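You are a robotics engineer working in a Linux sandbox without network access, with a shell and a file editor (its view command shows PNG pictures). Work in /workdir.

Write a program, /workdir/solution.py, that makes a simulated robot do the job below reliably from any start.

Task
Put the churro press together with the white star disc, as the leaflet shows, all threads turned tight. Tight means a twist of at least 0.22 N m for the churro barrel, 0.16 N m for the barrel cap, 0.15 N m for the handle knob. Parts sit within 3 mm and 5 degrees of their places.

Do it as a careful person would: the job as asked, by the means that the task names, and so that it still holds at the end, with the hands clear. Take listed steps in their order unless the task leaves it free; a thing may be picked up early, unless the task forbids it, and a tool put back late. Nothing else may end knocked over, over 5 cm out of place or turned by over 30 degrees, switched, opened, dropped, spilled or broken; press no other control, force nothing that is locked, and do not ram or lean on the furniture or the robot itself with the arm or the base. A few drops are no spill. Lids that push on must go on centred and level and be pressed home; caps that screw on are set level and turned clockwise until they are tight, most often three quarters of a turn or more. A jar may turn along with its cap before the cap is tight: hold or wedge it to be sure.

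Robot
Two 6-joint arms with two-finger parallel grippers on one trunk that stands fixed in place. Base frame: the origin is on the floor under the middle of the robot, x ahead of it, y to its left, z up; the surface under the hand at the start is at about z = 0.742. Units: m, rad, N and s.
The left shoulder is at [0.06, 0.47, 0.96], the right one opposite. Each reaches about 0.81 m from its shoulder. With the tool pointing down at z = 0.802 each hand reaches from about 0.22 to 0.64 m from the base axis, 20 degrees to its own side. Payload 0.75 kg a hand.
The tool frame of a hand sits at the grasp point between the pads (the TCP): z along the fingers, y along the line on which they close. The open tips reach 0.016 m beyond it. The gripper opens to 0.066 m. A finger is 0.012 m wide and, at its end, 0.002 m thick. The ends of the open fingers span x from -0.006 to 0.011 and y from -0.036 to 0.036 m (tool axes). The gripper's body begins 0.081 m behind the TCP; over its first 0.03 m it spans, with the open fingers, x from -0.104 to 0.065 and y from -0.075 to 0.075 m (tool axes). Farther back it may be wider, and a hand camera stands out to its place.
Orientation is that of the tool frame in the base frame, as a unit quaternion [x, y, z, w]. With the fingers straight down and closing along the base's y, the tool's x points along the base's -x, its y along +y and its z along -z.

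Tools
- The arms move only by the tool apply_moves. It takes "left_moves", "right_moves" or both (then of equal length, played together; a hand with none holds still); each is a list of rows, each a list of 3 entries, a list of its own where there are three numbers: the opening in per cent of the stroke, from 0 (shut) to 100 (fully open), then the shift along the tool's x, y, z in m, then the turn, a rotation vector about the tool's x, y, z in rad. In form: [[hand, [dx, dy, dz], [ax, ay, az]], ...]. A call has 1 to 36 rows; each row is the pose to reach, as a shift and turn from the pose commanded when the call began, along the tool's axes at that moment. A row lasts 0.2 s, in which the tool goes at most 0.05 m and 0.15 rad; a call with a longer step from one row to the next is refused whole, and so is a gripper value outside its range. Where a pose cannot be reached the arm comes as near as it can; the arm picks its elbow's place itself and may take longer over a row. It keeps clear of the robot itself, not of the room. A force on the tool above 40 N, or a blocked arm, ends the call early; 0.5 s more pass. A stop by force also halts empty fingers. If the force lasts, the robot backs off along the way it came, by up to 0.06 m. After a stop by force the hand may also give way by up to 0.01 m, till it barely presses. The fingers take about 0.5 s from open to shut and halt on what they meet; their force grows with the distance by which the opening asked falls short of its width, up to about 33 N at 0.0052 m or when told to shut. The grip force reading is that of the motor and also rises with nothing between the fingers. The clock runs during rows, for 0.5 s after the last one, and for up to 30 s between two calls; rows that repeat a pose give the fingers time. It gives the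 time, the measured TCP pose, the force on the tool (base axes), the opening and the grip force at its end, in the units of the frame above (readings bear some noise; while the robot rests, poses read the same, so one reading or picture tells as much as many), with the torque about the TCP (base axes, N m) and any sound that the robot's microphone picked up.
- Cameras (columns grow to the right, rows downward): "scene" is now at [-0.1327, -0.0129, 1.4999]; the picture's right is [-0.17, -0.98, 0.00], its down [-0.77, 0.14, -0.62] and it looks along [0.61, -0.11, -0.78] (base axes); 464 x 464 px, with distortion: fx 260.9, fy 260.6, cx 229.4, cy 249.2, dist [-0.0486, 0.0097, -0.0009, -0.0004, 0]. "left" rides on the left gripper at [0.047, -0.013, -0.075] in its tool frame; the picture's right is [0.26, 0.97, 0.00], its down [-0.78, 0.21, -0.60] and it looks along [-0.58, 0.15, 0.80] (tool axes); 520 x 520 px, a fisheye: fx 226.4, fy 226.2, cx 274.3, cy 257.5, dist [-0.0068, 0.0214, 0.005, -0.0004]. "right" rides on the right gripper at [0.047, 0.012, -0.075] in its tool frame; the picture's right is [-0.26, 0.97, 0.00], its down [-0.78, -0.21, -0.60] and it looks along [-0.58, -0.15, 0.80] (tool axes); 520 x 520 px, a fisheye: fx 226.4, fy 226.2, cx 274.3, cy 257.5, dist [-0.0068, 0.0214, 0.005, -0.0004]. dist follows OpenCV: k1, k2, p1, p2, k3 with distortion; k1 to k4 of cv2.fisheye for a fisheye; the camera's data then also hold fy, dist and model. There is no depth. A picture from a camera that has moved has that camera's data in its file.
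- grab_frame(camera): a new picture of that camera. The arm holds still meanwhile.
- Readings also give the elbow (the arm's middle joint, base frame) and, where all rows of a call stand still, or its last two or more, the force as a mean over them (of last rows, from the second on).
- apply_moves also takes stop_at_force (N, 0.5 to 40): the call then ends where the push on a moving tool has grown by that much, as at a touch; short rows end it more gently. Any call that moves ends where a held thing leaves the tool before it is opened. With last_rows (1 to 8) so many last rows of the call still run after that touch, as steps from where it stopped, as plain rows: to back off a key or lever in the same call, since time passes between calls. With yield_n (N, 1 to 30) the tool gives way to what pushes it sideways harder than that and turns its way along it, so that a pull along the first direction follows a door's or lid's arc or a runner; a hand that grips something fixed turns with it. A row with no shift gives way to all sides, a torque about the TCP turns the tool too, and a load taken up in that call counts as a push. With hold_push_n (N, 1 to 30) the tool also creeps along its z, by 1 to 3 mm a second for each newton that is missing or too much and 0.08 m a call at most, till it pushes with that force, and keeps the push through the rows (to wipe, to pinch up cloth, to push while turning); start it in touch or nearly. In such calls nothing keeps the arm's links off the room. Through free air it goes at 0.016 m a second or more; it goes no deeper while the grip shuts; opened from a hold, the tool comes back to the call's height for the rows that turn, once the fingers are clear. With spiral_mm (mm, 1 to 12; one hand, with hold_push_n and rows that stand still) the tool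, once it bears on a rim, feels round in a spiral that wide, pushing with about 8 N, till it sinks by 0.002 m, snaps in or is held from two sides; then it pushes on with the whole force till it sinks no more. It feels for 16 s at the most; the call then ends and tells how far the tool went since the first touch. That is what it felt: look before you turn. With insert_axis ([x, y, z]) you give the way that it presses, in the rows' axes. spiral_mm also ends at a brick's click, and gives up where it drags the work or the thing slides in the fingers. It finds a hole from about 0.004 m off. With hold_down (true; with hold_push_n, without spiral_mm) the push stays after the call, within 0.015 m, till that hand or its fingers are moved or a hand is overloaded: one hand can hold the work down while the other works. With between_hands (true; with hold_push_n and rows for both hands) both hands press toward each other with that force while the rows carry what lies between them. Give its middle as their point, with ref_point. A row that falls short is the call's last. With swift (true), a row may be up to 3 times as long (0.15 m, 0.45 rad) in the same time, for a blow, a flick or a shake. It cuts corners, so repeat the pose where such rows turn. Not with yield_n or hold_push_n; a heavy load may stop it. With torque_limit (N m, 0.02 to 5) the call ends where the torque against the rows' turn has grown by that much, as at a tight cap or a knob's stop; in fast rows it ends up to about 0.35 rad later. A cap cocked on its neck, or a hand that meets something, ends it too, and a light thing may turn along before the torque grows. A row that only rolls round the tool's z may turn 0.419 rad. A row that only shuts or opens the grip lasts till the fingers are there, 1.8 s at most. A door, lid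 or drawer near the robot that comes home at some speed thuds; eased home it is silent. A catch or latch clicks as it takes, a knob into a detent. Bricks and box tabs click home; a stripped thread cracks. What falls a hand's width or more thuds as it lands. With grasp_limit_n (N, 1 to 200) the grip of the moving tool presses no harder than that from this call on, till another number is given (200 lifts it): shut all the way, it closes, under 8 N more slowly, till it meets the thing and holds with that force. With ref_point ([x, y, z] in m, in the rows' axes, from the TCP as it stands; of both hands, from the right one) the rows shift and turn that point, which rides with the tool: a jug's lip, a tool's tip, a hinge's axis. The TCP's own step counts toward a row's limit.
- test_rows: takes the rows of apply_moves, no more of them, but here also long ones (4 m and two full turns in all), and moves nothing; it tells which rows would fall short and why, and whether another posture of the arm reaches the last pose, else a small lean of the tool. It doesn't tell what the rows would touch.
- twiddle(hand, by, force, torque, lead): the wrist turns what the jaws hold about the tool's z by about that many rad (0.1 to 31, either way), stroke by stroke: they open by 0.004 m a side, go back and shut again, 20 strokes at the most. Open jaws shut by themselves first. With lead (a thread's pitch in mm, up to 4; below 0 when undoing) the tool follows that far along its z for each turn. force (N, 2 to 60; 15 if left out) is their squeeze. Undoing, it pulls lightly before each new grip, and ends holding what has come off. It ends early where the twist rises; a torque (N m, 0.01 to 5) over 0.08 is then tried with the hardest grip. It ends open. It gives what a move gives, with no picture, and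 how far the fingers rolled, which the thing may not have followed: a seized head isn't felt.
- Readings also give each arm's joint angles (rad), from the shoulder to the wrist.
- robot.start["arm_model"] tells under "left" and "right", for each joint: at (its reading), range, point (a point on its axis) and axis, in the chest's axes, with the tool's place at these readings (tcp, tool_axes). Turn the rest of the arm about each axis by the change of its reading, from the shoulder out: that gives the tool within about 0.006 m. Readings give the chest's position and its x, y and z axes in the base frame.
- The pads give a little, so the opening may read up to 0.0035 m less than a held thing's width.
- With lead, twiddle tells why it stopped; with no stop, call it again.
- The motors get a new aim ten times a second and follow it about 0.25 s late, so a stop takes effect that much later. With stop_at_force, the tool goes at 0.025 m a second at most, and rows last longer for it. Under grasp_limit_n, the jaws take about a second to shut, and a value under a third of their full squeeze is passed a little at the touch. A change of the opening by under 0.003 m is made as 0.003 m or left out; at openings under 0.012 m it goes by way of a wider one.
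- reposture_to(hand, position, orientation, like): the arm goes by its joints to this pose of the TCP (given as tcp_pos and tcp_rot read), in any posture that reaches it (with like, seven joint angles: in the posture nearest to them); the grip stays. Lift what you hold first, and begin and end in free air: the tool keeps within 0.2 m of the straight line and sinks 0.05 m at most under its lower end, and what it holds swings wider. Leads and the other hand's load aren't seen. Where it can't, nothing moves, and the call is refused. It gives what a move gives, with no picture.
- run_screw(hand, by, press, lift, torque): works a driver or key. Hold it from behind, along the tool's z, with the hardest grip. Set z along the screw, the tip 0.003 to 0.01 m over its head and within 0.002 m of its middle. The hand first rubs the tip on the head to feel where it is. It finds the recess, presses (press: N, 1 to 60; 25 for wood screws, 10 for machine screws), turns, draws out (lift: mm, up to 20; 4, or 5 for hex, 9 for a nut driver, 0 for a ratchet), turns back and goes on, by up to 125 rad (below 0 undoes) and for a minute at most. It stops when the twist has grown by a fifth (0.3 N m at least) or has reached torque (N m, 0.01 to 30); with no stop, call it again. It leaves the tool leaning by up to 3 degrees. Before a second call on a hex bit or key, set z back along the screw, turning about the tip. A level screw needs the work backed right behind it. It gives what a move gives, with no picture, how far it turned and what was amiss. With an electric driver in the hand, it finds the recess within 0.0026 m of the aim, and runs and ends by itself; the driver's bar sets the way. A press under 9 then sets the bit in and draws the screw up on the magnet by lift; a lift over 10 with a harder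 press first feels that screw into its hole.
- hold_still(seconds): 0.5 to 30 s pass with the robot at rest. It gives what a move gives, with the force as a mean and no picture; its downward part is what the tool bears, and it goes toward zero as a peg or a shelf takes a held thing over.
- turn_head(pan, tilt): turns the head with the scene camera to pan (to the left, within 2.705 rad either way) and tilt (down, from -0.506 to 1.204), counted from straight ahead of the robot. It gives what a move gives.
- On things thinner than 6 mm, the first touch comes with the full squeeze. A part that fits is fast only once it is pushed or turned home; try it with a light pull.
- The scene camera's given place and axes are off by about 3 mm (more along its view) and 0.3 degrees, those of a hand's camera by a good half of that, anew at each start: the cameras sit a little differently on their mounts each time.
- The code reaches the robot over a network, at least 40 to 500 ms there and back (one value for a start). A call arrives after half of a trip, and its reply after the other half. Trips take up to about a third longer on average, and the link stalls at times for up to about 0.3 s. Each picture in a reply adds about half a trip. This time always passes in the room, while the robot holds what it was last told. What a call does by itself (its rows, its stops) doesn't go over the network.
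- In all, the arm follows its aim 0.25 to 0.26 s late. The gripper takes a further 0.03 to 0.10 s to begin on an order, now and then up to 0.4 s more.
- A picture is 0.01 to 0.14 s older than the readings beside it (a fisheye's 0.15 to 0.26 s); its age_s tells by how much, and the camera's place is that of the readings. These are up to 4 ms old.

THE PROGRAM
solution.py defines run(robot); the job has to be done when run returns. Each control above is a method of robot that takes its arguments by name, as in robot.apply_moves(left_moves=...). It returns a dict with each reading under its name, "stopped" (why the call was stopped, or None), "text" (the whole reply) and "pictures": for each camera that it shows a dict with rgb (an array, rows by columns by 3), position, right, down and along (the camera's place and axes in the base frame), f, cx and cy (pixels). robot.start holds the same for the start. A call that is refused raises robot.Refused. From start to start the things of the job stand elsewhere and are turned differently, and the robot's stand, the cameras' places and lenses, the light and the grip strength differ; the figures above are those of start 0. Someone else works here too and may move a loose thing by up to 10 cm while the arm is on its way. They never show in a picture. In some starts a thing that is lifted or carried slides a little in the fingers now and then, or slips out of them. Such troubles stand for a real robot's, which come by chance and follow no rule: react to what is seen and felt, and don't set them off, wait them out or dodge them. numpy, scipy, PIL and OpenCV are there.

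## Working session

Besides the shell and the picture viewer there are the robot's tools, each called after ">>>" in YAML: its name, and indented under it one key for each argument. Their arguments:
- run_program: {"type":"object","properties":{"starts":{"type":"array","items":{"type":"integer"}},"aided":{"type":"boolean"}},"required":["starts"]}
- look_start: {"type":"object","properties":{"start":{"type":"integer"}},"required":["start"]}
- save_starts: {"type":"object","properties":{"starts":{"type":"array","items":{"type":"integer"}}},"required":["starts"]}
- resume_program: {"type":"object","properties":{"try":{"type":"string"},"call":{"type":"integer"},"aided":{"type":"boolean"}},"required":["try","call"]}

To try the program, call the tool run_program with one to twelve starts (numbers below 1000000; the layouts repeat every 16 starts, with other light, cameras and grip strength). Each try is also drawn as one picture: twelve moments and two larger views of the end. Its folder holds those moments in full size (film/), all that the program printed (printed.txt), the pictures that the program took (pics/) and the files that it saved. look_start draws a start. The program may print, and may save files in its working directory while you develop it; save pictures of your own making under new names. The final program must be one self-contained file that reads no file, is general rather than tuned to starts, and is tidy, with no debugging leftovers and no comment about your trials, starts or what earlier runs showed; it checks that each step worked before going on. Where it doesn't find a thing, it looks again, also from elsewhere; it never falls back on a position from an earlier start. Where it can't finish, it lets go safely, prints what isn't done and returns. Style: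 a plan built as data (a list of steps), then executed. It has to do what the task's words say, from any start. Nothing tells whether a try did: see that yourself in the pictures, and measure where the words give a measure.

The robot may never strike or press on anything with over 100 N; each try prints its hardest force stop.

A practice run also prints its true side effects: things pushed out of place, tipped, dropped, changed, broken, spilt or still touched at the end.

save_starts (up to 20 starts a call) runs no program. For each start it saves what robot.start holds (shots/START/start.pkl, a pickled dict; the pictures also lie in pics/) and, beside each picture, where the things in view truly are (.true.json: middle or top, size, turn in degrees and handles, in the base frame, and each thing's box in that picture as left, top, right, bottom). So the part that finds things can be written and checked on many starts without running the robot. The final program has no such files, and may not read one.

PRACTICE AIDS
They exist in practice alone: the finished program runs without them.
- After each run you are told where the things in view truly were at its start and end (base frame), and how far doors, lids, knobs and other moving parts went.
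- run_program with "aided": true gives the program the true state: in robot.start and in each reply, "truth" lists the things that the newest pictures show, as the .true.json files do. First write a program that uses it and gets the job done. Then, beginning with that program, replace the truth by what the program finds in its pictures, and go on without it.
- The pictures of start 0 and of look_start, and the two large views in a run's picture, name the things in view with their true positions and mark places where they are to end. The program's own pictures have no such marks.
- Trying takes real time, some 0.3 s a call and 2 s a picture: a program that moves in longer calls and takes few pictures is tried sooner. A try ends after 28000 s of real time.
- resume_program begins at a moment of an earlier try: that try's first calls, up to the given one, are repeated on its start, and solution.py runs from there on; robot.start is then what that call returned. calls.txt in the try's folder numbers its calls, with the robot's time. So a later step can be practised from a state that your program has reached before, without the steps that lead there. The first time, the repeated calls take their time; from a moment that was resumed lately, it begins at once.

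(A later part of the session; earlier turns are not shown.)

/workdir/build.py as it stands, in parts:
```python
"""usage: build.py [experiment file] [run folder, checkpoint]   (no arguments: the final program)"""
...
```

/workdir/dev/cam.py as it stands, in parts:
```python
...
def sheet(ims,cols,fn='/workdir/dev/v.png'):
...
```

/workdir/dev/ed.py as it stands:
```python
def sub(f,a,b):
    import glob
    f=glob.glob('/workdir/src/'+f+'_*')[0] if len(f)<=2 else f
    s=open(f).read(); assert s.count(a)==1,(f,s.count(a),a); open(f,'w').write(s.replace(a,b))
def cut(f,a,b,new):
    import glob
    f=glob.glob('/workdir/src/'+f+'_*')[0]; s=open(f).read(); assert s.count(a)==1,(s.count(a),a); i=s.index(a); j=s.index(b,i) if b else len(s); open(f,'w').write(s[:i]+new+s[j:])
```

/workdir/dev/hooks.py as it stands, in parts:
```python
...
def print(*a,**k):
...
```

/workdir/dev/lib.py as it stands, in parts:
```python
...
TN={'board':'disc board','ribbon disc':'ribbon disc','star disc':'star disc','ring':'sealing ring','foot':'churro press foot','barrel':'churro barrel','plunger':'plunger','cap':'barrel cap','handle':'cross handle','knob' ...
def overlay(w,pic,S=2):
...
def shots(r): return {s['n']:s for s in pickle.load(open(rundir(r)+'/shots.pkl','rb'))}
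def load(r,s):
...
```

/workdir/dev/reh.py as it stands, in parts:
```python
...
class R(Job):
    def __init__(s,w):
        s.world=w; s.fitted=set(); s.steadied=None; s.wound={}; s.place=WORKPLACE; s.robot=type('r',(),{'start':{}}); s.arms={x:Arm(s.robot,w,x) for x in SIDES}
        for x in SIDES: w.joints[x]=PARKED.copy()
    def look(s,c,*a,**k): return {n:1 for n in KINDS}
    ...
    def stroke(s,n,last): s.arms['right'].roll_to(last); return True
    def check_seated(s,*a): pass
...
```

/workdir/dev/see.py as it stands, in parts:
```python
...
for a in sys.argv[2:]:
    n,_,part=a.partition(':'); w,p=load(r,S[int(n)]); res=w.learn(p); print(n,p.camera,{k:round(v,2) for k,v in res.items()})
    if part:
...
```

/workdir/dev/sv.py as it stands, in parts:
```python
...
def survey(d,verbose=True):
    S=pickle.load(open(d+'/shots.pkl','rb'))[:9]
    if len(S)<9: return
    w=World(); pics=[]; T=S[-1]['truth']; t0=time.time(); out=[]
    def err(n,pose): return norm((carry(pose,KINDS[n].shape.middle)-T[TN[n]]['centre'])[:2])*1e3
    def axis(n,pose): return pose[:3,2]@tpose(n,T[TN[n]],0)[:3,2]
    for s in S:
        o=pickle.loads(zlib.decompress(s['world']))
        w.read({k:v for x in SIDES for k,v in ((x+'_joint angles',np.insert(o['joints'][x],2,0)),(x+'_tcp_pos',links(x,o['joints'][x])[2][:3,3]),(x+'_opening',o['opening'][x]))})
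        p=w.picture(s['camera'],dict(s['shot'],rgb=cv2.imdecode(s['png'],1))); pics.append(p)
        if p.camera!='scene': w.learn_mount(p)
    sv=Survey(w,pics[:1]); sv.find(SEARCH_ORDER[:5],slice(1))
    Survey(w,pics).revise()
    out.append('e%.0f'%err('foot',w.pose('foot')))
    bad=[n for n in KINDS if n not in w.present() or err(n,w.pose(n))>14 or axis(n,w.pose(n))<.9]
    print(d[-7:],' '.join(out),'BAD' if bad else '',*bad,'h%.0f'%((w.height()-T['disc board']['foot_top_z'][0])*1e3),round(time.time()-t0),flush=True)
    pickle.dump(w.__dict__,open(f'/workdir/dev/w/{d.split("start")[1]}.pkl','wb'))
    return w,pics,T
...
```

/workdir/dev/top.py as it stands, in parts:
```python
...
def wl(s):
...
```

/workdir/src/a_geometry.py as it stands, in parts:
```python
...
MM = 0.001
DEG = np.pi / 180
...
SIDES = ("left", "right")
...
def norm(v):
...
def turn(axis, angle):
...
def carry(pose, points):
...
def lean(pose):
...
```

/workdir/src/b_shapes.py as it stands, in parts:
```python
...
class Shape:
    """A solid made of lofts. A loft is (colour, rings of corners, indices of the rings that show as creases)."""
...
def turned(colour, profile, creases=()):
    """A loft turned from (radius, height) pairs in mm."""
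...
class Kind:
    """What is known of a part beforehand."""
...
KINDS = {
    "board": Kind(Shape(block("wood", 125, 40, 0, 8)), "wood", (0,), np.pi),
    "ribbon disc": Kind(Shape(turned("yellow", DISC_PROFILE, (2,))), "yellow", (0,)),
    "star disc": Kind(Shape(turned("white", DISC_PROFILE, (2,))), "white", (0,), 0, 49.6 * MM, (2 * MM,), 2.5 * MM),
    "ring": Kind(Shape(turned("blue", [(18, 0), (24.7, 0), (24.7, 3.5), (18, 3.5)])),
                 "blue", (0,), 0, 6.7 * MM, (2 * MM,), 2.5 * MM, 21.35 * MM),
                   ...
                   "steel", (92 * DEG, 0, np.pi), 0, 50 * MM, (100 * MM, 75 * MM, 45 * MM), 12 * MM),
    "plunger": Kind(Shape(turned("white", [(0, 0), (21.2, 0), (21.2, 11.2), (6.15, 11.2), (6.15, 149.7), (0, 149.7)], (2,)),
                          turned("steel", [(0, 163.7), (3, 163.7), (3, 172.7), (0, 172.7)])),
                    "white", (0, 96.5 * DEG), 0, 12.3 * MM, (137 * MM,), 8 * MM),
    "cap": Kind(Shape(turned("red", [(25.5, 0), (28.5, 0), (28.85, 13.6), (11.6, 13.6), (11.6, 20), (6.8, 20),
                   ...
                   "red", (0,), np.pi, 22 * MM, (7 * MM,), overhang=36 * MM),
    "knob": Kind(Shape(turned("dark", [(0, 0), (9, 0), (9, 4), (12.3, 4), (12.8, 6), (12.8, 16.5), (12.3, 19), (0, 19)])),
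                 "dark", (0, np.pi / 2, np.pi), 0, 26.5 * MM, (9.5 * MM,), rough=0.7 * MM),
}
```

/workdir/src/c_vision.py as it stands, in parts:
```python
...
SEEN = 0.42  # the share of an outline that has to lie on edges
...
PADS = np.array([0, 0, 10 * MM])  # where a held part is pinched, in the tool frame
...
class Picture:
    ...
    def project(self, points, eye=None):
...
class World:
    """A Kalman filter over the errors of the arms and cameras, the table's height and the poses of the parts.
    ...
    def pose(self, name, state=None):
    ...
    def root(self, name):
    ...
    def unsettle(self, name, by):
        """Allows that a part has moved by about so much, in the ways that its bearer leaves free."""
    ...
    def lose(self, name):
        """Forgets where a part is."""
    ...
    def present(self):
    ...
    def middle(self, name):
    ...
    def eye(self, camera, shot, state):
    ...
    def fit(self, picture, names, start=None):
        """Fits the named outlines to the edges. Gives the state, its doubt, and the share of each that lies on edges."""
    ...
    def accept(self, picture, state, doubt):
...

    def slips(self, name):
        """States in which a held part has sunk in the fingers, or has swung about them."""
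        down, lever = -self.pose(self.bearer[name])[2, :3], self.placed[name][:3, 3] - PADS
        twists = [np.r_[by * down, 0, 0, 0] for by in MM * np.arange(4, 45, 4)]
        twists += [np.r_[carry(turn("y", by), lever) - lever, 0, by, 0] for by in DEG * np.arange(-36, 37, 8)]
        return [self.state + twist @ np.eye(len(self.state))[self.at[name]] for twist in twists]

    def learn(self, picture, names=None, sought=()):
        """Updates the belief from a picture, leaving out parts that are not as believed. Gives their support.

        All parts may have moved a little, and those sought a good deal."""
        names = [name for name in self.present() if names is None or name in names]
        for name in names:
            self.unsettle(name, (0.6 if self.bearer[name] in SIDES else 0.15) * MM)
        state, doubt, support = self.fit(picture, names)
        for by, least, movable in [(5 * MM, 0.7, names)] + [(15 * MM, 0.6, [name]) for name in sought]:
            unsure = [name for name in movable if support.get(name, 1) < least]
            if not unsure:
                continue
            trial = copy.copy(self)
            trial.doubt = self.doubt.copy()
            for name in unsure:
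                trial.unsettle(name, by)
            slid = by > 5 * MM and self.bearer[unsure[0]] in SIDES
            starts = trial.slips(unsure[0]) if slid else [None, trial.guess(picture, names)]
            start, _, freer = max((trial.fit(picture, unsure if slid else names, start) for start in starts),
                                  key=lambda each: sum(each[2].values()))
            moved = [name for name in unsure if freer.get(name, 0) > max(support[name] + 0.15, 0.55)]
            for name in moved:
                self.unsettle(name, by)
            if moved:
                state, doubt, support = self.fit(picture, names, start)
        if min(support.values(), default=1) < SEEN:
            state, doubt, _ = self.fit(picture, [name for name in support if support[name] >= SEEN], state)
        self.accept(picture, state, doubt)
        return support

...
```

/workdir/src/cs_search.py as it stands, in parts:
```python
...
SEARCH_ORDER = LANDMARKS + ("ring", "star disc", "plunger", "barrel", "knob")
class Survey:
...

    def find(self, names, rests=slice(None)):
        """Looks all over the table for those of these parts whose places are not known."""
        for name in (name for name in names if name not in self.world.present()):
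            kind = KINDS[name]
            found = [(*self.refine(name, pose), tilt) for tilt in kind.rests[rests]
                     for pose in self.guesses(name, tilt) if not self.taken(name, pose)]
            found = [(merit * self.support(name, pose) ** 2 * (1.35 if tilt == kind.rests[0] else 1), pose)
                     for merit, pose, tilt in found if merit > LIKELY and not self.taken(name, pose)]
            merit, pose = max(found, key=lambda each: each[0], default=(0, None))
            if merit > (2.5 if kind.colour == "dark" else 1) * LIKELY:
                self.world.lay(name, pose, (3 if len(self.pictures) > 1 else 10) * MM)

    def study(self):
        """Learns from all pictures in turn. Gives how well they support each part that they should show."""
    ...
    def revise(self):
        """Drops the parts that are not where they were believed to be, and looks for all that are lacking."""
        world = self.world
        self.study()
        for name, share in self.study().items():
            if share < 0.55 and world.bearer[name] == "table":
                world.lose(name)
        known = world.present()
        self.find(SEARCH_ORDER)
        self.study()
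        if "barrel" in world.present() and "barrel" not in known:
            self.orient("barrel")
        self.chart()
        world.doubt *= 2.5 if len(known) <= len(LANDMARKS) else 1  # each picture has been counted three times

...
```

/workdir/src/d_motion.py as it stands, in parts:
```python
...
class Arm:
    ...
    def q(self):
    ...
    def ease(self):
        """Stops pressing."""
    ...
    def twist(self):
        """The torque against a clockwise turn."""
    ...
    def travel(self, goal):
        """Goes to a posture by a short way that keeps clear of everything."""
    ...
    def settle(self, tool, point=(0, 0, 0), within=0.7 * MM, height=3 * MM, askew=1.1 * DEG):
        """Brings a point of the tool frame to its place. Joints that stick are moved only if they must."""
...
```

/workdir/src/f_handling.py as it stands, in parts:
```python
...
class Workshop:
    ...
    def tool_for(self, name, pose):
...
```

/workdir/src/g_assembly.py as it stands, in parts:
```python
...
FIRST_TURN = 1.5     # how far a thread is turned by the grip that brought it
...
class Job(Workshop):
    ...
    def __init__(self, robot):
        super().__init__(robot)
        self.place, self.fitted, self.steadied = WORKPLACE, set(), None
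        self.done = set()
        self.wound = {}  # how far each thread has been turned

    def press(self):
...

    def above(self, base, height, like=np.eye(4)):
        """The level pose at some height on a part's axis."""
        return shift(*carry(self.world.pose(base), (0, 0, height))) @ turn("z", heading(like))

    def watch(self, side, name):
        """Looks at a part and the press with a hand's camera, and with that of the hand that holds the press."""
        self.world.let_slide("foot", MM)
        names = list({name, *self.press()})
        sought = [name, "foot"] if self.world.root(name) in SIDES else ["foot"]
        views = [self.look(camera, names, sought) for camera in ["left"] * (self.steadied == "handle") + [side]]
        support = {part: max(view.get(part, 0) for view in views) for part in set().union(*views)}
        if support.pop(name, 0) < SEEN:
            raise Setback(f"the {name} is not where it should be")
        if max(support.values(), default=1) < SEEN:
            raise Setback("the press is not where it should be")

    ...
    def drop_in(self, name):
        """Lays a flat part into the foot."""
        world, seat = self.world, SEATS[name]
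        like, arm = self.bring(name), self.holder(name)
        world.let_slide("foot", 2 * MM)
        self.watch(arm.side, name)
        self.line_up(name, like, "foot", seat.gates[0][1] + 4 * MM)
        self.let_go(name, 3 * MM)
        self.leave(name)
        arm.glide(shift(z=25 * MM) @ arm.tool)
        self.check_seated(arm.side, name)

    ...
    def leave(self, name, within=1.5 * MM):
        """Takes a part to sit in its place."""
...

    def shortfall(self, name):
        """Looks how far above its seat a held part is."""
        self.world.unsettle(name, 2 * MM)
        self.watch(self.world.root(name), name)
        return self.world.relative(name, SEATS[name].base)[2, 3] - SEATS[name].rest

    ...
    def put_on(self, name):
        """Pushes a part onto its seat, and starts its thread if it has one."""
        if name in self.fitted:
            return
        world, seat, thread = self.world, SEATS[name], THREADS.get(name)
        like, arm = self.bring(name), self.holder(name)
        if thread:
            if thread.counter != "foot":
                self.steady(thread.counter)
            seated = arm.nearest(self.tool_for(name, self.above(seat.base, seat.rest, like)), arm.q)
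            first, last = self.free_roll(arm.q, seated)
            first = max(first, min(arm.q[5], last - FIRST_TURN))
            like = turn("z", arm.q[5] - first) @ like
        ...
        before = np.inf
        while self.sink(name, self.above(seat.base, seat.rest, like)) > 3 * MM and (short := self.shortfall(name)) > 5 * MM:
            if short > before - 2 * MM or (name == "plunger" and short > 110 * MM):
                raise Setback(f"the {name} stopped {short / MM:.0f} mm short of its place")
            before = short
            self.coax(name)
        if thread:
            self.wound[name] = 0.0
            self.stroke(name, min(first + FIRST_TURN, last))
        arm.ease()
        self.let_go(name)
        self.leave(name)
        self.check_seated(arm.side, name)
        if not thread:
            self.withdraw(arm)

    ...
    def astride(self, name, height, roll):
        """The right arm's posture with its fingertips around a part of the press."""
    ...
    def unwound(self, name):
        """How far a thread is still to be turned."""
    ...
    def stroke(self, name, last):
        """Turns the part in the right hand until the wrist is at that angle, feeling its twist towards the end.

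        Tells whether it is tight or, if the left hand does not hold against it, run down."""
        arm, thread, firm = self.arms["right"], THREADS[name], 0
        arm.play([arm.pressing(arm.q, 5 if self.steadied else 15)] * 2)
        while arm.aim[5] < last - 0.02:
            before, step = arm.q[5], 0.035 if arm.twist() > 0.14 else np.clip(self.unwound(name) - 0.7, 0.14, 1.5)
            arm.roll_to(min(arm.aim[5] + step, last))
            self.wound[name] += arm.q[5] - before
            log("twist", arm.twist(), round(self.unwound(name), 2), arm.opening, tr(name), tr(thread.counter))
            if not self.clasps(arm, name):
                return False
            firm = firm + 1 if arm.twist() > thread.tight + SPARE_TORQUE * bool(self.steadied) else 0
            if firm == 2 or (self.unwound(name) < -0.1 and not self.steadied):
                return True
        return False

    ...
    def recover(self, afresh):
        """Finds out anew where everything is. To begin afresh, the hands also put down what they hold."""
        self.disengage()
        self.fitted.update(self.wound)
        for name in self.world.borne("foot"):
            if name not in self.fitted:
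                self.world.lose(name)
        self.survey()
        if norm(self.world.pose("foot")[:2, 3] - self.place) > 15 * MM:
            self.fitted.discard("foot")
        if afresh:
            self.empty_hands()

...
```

```bash
cd /workdir/dev; PYTHONPATH=. python - <<'E'
from ed import *
sub('b','''[(0, 0), (9, 0), (9, 4), (12.3, 4), (12.8, 6), (12.8, 16.5), (12.3, 19), (0, 19)])),''','''[(0, 0), (10, 0), (10, 5), (12, 5), (13.4, 7), (13.4, 16.5), (11.8, 19), (0, 19)],
                              (6,))),''')
sub('b','rough=0.7 * MM','rough=0.55 * MM')
# lean search
cut('c','    def slips(self, name):','    def learn(','''    def slips(self, name):
        """States in which a held part has sunk in the fingers or swung about them, or in which a fitted one leans."""
        if self.bearer[name] in SIDES:
            down, lever = -self.pose(self.bearer[name])[2, :3], self.placed[name][:3, 3] - PADS
            twists = [np.r_[by * down, 0, 0, 0] for by in MM * np.arange(4, 45, 4)]
            twists += [np.r_[carry(turn("y", by), lever) - lever, 0, by, 0] for by in DEG * np.arange(-36, 37, 8)]
        else:
            twists = [np.r_[0, 0, 0, *leans, 0] for leans in itertools.product(DEG * np.linspace(-3, 3, 7), repeat=2)]
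        return [self.state + twist @ np.eye(len(self.state))[self.at[name]] for twist in twists]

''')
sub('c','slid = by > 5 * MM and self.bearer[unsure[0]] in SIDES','slid = by > 5 * MM and self.bearer[unsure[0]] != "table"')
sub('g','''        sought = [name, "foot"] if self.world.root(name) in SIDES else ["foot"]
''','''        sought = [name] * (self.world.root(name) in SIDES) + ["foot"]
        sought += ["plunger"] * (self.on_press("plunger") and not self.on_press("cap"))
''')
sub('g','''    def above(self''','''    def on_press(self, name):
        return name in self.press()

    def above(self''')
# strays
sub('cs','''    def find(self, names, rests=slice(None)):
        """Looks all over the table for those of these parts whose places are not known."""
        for name in (name for name in names if name not in self.world.present()):
''','''    def find(self, names, rests=slice(None)):
        """Looks all over the table for these parts."""
        for name in names:
''')
sub('cs','(2.5 if kind.colour == "dark" else 1)','(2.5 if kind.colour == "dark" or name in self.world.present() else 1)')
cut('cs','''        for name, share in self.study().items():
            if share < 0.55''','''        self.study()
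        if "barrel"''','''        shares = self.study()
        for name in shares:
            if shares[name] < 0.55 and world.bearer[name] == "table":
                world.lose(name)
        known = [name for name in world.present() if shares.get(name, 1) > SEEN or world.bearer[name] in SIDES]
        self.find([name for name in SEARCH_ORDER if name not in known])
''')
sub('cs','if "barrel" in world.present() and "barrel" not in known:','if "barrel" in world.present() and "barrel" not in known and world.bearer["barrel"] == "table":')
cut('g','''        self.fitted.update(self.wound)
''','''        if norm(self.world.pose("foot")''','''        self.survey()
        self.wound = {name: angle for name, angle in self.wound.items() if self.on_press(name)}
        self.fitted = {*filter(self.on_press, self.fitted), *self.wound}
''')
sub('g','''        """Lays a flat part into the foot."""
''','''        """Lays a flat part into the foot."""
        if self.on_press(name):
            return self.inspect(name)
''')
sub('g','''        if name in self.fitted:
            return
        world, seat, thread''','''        if self.on_press(name):
            return self.inspect(name)
        world, seat, thread''')
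sub('g','''    def shortfall(self''','''    def inspect(self, name):
        """Takes a second look, from another side, at a part that has been left on the press."""
        if name not in self.fitted:
            arm = self.arms["right"]
            arm.travel(self.astride(name, KINDS[name].shape.height + 25 * MM, next(self.sides)))
            self.leave(name)
            self.check_seated("right", name)

    def shortfall(self''')
sub('g','''        self.done = set()
''','''        self.done, self.sides = set(), itertools.cycle((1, -1, 0))
''')
sub('g','''            self.stroke(name, min(first + FIRST_TURN, last))
        arm.ease()
''','''            self.stroke(name, min(first + FIRST_TURN, last))
        arm.ease()
        if name == "plunger":  # its short piston would let it lean
            self.look(arm.side, self.press())
            arm.settle(self.tool_for(name, self.above(seat.base, seat.rest, like)), PADS, MM)
''')
sub('g','''            before, step = arm.q[5], 0.035 if arm.twist() > 0.14 else np.clip(self.unwound(name) - 0.7, 0.14, 1.5)
''','''            drawing = arm.twist() > 0.14 or (self.steadied and -0.4 < self.unwound(name) < 0)
            before, step = arm.q[5], 0.035 if drawing else np.clip(self.unwound(name) - 0.7, 0.14, 1.5)
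''')
E
sed -i 's/res=w.learn(p);/res=w.learn(p,None,os.environ.get("S","").split());/' see.py; S=plunger python see.py 036_start38 284:plun; python - <<'E'
from lib import *
for r,n in (('036_start33',53),('036_start36',530),('036_start36',531)):
    S=shots(r); n=max(k for k in S if k<=n); w,p=load(r,S[n]); w.unsettle('knob',3*MM); print(p.camera,lean(w.pose('knob'))/DEG,w.learn(p)['knob'],lean(w.pose('knob'))/DEG,S[n]['truth']['handle knob']['tilt'])
E
sed -i 's/sv.find(SEARCH_ORDER\[:5\]/sv.find(LANDMARKS/' sv.py; python sv.py 036_start42 036_start34; sed -i 's/s.fitted=set();/s.fitted=set(); s.sides=itertools.cycle([0]);/' reh.py; python reh.py w34 w42 w37 w32
```

```text
284 right {'board': 1.0, 'foot': 0.79, 'cap': 0.91, 'handle': 0.88, 'plunger': 0.27, 'barrel': 0.89}
left 0.4810280391465885 0.9052419354838709 0.663104687404757 1
left 0.09358450611940042 0.5755968169761277 4.987017841647918 7
right 0.3412240155877265 0.7561837455830389 5.997657979329167 7
start34 e5  h-6 16
start42 e11  h-4 17
w34 plun:r-30> barr:r-60> cap:l-30> knob:l-45> foot:l-15> |0.34,-0.07| star:l-15 ring:l-15 barr:r0 roll0.5 plun:r-15 cap:r-15> cap:r0 hand:r-15> hand:r0 knob:r0 28
w42 foot:r0> |0.33,-0.07| star:l-15 ring:l-15 barr:r-75> barr:r0 roll0.5 plun:r0 cap:r0 hand:l-45> hand:r0 knob:r0 36
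w37 cap:r0> foot:r0> |0.32,-0.08| star:l-30 ring:l-15 barr:r45> barr:r0 roll0.5 plun:r-30 cap:r0 hand:r0 knob:r-15> knob:r0 14
w32 plun:r-15> foot:r0> |0.33,-0.07| star:l-15 ring:l15 barr:r60> barr:r0 roll0.5 plun:r-15 cap:r0 hand:l-30> hand:r0 knob:r0 33
```

```bash
cd /workdir/dev; python - <<'E'
from lib import *
ims=[]
for r,n in (('036_start38',284),('036_start36',370),('036_start36',392)):
    S=shots(r); n=min(k for k in S if k>=n); w,p=load(r,S[n]); w.learn(p,['foot','barrel']); t=copy.deepcopy(w); t.unsettle('plunger',15*MM); t0=time.time()
    R=sorted([t.fit(p,['plunger'],s) for s in t.slips('plunger')],key=lambda e:-e[2].get('plunger',0)); print(time.time()-t0)
    for s,d,su in R[:4]: print(su,s[w.at['plunger']]*U)
    w.accept(p,*R[0][:2]); c=(p.project(carry(w.pose('plunger'),(0,0,.14)))*3).astype(int); ims.append(overlay(w,p,3)[c[1]-300:c[1]+300,c[0]-200:c[0]+200])
sheet(ims,3)
E
```

```text
1.8469233512878418
{'plunger': 0.5488621151271754} [ 0.453  1.659  1.396 -2.015  1.062  0.   ]
{'plunger': 0.5072463768115943} [ 1.87  -2.273  4.817  4.063 -2.475  0.   ]
{'plunger': 0.4924965893587996} [ 0.809 -0.085 -2.025 -3.77   1.46   0.   ]
{'plunger': 0.48245614035087725} [ 0.695 -0.247 -2.251 -3.929  1.561  0.   ]
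1.7828412055969238
{'plunger': 0.5600739371534198} [-2.042  0.937 -1.666  1.295 -0.265  0.   ]
{'plunger': 0.5262135922330098} [-1.018  0.654 -1.495  1.217 -0.876  0.   ]
{'plunger': 0.5243445692883897} [-0.877 -0.594 -1.176  0.128 -0.305  0.   ]
{'plunger': 0.5232774674115458} [-0.071  0.312 -2.259  1.919 -2.567  0.   ]
1.3496015071868896
{'plunger': 1.0} [-0.198 -0.413  2.828 -1.865  2.863  0.   ]
{'plunger': 1.0} [-0.198 -0.413  2.828 -1.865  2.863  0.   ]
{'plunger': 1.0} [-0.198 -0.413  2.828 -1.865  2.863  0.   ]
{'plunger': 1.0} [-0.198 -0.413  2.828 -1.865  2.863  0.   ]
```

View /workdir/dev/v.png

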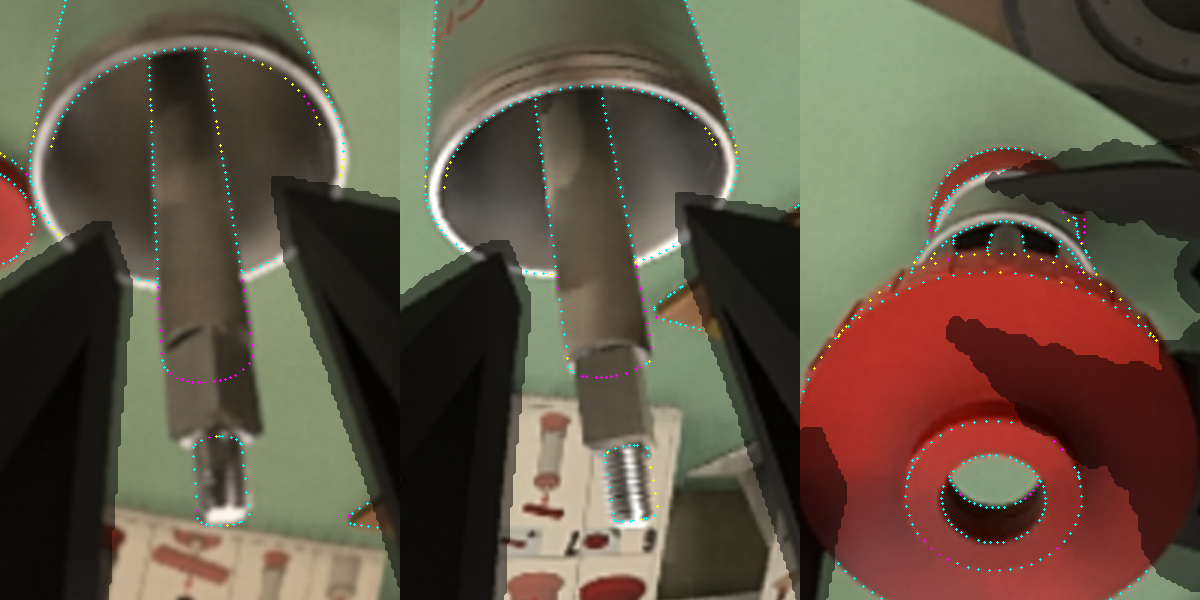

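```bash
cd /workdir; sed -n 1,87p src/b_shapes.py
```

```text
# ---------------------------------------------------------------- the parts

class Shape:
    """A solid made of lofts. A loft is (colour, rings of corners, indices of the rings that show as creases)."""

    def __init__(self, *lofts):
        quads, normals, paints, edges = [], [], [], []
        for colour, rings, creases in lofts:
            paint = COLOURS.index(colour)
            ahead = np.roll(rings, -1, 1)
            above, across = np.roll(rings, -1, 0), np.roll(ahead, -1, 0)
            normal = unit(np.cross(across - rings, above - ahead))
            quads.append(np.stack([rings, ahead, across, above], 2).reshape(-1, 4, 3))
            normals.append(normal.reshape(-1, 3))
            paints += [paint] * len(quads[-1])
            for k, i in np.ndindex(rings.shape[:2]):
                for end, first, second, crease in ((ahead[k, i], normal[k, i], normal[k - 1, i], k in creases),
                                                   (above[k, i], normal[k, i - 1], normal[k, i], False)):
                    run = end - rings[k, i]
                    if np.cross(first, second) @ run > 1e-9 and norm(run) > 0.2 * MM:
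                        count = int(norm(run) / (2 * MM)) + 1
                        edges += [(*(rings[k, i] + run * (n + 0.5) / count), *unit(run), *first, *second,
                                   crease, paint) for n in range(count)]
        edges = np.array(edges)
        self.quads, self.normals, self.paints = np.vstack(quads), np.vstack(normals), np.array(paints)
        self.points, self.runs, self.first, self.second = np.split(edges[:, :12], 4, axis=1)
        self.creased, self.edge_paints = edges[:, 12] > 0, edges[:, 13].astype(int)
        self.middle = (self.points.min(0) + self.points.max(0)) / 2
        self.reach = norm(self.points - self.middle).max()
        self.height = self.points[:, 2].max()
        self.skin = thinned(self.points, 3 * MM)
        self.hull = thinned(self.points, 14 * MM)

    def contour(self, pose, eye):
        """The edge points that face an eye: place, direction, outward side, paint, and which are only creases."""
        sight = carry(inverse(pose), eye) - self.points
        first, second = (sight * self.first).sum(1) > 0, (sight * self.second).sum(1) > 0
        shown = (first != second) | (first & self.creased)
        axes = pose[:3, :3].T
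        return (carry(pose, self.points[shown]), self.runs[shown] @ axes,
                unit(self.first + self.second)[shown] @ axes, self.edge_paints[shown], (first & second)[shown])

    def strike(self, pose, eye, points):
        """Where rays from the eye through the points meet the solid (1 is at the point), and the paint there."""
        back = inverse(pose)
        eye = carry(back, eye)
        rays = carry(back, points) - eye
        depth, paint = np.full(len(rays), np.inf), np.full(len(rays), -1)
        near = np.flatnonzero(norm(np.cross(unit(rays), self.middle - eye)) < self.reach)
        level = ((self.quads[:, 0] - eye) * self.normals).sum(1)
        facing = level < 0
        if len(near) and facing.any():
            corners = self.quads[facing] - eye
            walls = np.cross(corners, np.roll(corners, -1, 1))
            inside = np.all([rays[near] @ walls[:, k].T <= 0 for k in range(4)], axis=0)
            hits = np.where(inside, level[facing] / np.minimum(rays[near] @ self.normals[facing].T, -1e-12), np.inf)
            depth[near], paint[near] = hits.min(1), self.paints[facing][hits.argmin(1)]
        return depth, paint


def spread(points, cell):
    """The indices of one point for each cell of a grid."""
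    return np.unique(np.floor(points / cell), axis=0, return_index=True)[1]


def thinned(points, cell):
    return points[spread(points, cell)]


def turned(colour, profile, creases=()):
    """A loft turned from (radius, height) pairs in mm."""
    angle = np.arange(48) * np.pi / 24
    return colour, MM * np.array([np.c_[r * np.cos(angle), r * np.sin(angle), np.full(48, z)]
                                  for r, z in profile]), creases


def milled(colour, profile, creases=()):
    """A loft of rectangles with cut corners: (half length, half width, cut, height) in mm."""
    rings = [[(a, b - c, z), (a - c, b, z), (c - a, b, z), (-a, b - c, z),
              (-a, c - b, z), (c - a, -b, z), (a - c, -b, z), (a, c - b, z)] for a, b, c, z in profile]
    return colour, MM * np.array(rings, float), creases


def block(colour, half_length, half_width, bottom, top):
    return milled(colour, [(0, 0, 0, bottom), (half_length, half_width, 0.1, bottom),
                           (half_length, half_width, 0.1, top), (0, 0, 0, top)])
```

```bash
cd /workdir/dev; PYTHONPATH=. python - <<'E'
from ed import *
cut('b','    "plunger": Kind(','''                    "white", (0, 96.5''','''    "plunger": Kind(Shape(turned("white", [(0, 0), (21.2, 0), (21.2, 11.2), (0, 11.2)], (2,)),
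                          turned("steel", [(0, 6), (6.15, 6), (6.15, 149.7), (4.8, 149.7), (4.8, 163.7), (3, 163.7),
                                           (3, 172.7), (0, 172.7)], (2,))),
''')
E
cat > pl.py <<'E'
from lib import *
def f(r):
    o=[]
    for n,s in shots(r).items():
        if s['camera']=='scene' or n<28: continue
        w=World(); w.__dict__.update(pickle.loads(zlib.decompress(s['world'])))
        if 'plunger' in w.present() and norm(carry(w.pose('plunger'),(0,0,.14))-w.pose(s['camera'])[:3,3])<.07:
            w,p=load(r,s); su=w.learn(p,None,['plunger']*(w.bearer['cap']!='barrel')).get('plunger')
            if su is None: continue
            T=s['truth']; e=w.middle('plunger')-T['plunger']['centre']-(w.middle('foot')-T[TN['foot']]['centre'])
            o.append(f"{n}{w.bearer['plunger'][0]}:{su:.2f}{(e*1e3).round().astype(int)}t{lean(w.pose('plunger'))/DEG:.1f}/{T['plunger']['tilt']}")
    print(r,*o)
from multiprocessing import Pool
Pool(2).map(f,sys.argv[1:],1)
E
python pl.py 036_start38 036_start36 036_start32 036_start34 | tr -s ' '; python sv.py 036 034 | paste -sd' '
```

```text
036_start36 311t:0.90[ 1 -3 1]t0.1/0 313t:0.89[ 0 -3 1]t0.1/0 319r:0.90[ 0 -3 -1]t0.3/0 321r:0.91[ 1 -1 3]t0.4/1 323r:0.91[ 1 -1 2]t0.3/0 336r:0.94[0 0 2]t0.4/0 343r:0.92[ 1 -1 2]t0.2/0 370b:0.90[3 1 0]t1.2/0 394b:1.00[ 0 0 -1]t0.2/0 400b:1.00[ 0 0 -1]t0.2/0 403b:0.78[ 0 1 -1]t0.5/1 411b:0.83[ 1 1 -1]t0.1/0 415b:0.81[ 2 0 -1]t0.3/0 423b:0.77[0 0 0]t0.2/0 436b:0.77[1 1 0]t0.2/0 459b:0.80[1 0 1]t0.3/0 464b:0.92[1 0 1]t0.4/0 467b:0.94[1 0 1]t0.4/0 496b:0.80[0 0 1]t0.2/0 504b:0.83[0 0 0]t0.1/0 523b:0.89[1 0 0]t0.1/0 526b:0.88[1 0 0]t0.2/0 530b:0.65[1 0 0]t0.2/0
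036_start38 31t:0.80[ 0 -3 1]t0.1/0 33t:0.78[ 1 -3 1]t0.1/0 37r:0.87[ 0 -3 1]t0.6/0 39r:0.81[ 2 -1 1]t0.4/0 44t:0.74[ 2 -1 0]t0.0/0 233t:0.79[2 1 1]t0.1/0 235t:0.70[2 1 1]t0.1/0 239r:0.79[ 1 1 -1]t0.8/0 241r:0.90[1 2 1]t0.3/1 243r:0.82[0 1 1]t0.2/0 248r:0.82[1 0 1]t0.5/0 252r:0.79[ 0 -1 1]t0.4/0 259r:0.84[1 0 0]t0.7/1 284b:0.58[ 0 0 -1]t1.6/2
036_start32 30t:0.79[1 2 1]t0.1/0 32t:0.80[1 2 1]t0.1/0 36r:0.80[1 2 0]t0.3/1 38r:0.86[1 1 0]t0.8/1 43t:0.72[2 1 0]t0.0/0
036_start34 31t:0.82[0 1 1]t0.0/0 33t:0.90[0 1 1]t0.1/0 37r:0.93[0 1 1]t0.6/0 39r:0.95[ 1 -1 1]t0.6/0 44t:0.88[0 0 1]t0.1/0
start32 e5  h-6 16 start33 e8  h-9 18 start34 e5  h-6 15 start35 e11 BAD ribbon disc h-5 15 start36 e9  h-2 16 start37 e6  h-9 17 start38 e7  h-9 15 start39 e2  h-9 15 start40 e8  h-3 16 start41 e4  h-9 17 start42 e11  h-4 14 start43 e1  h-9 16 start16 e9  h-4 13 start20 e6  h-2 13 start27 e3  h-9 16 start28 e2  h-5 17
```

```bash
cd /workdir; python build.py all
```

```text
(no output)
```

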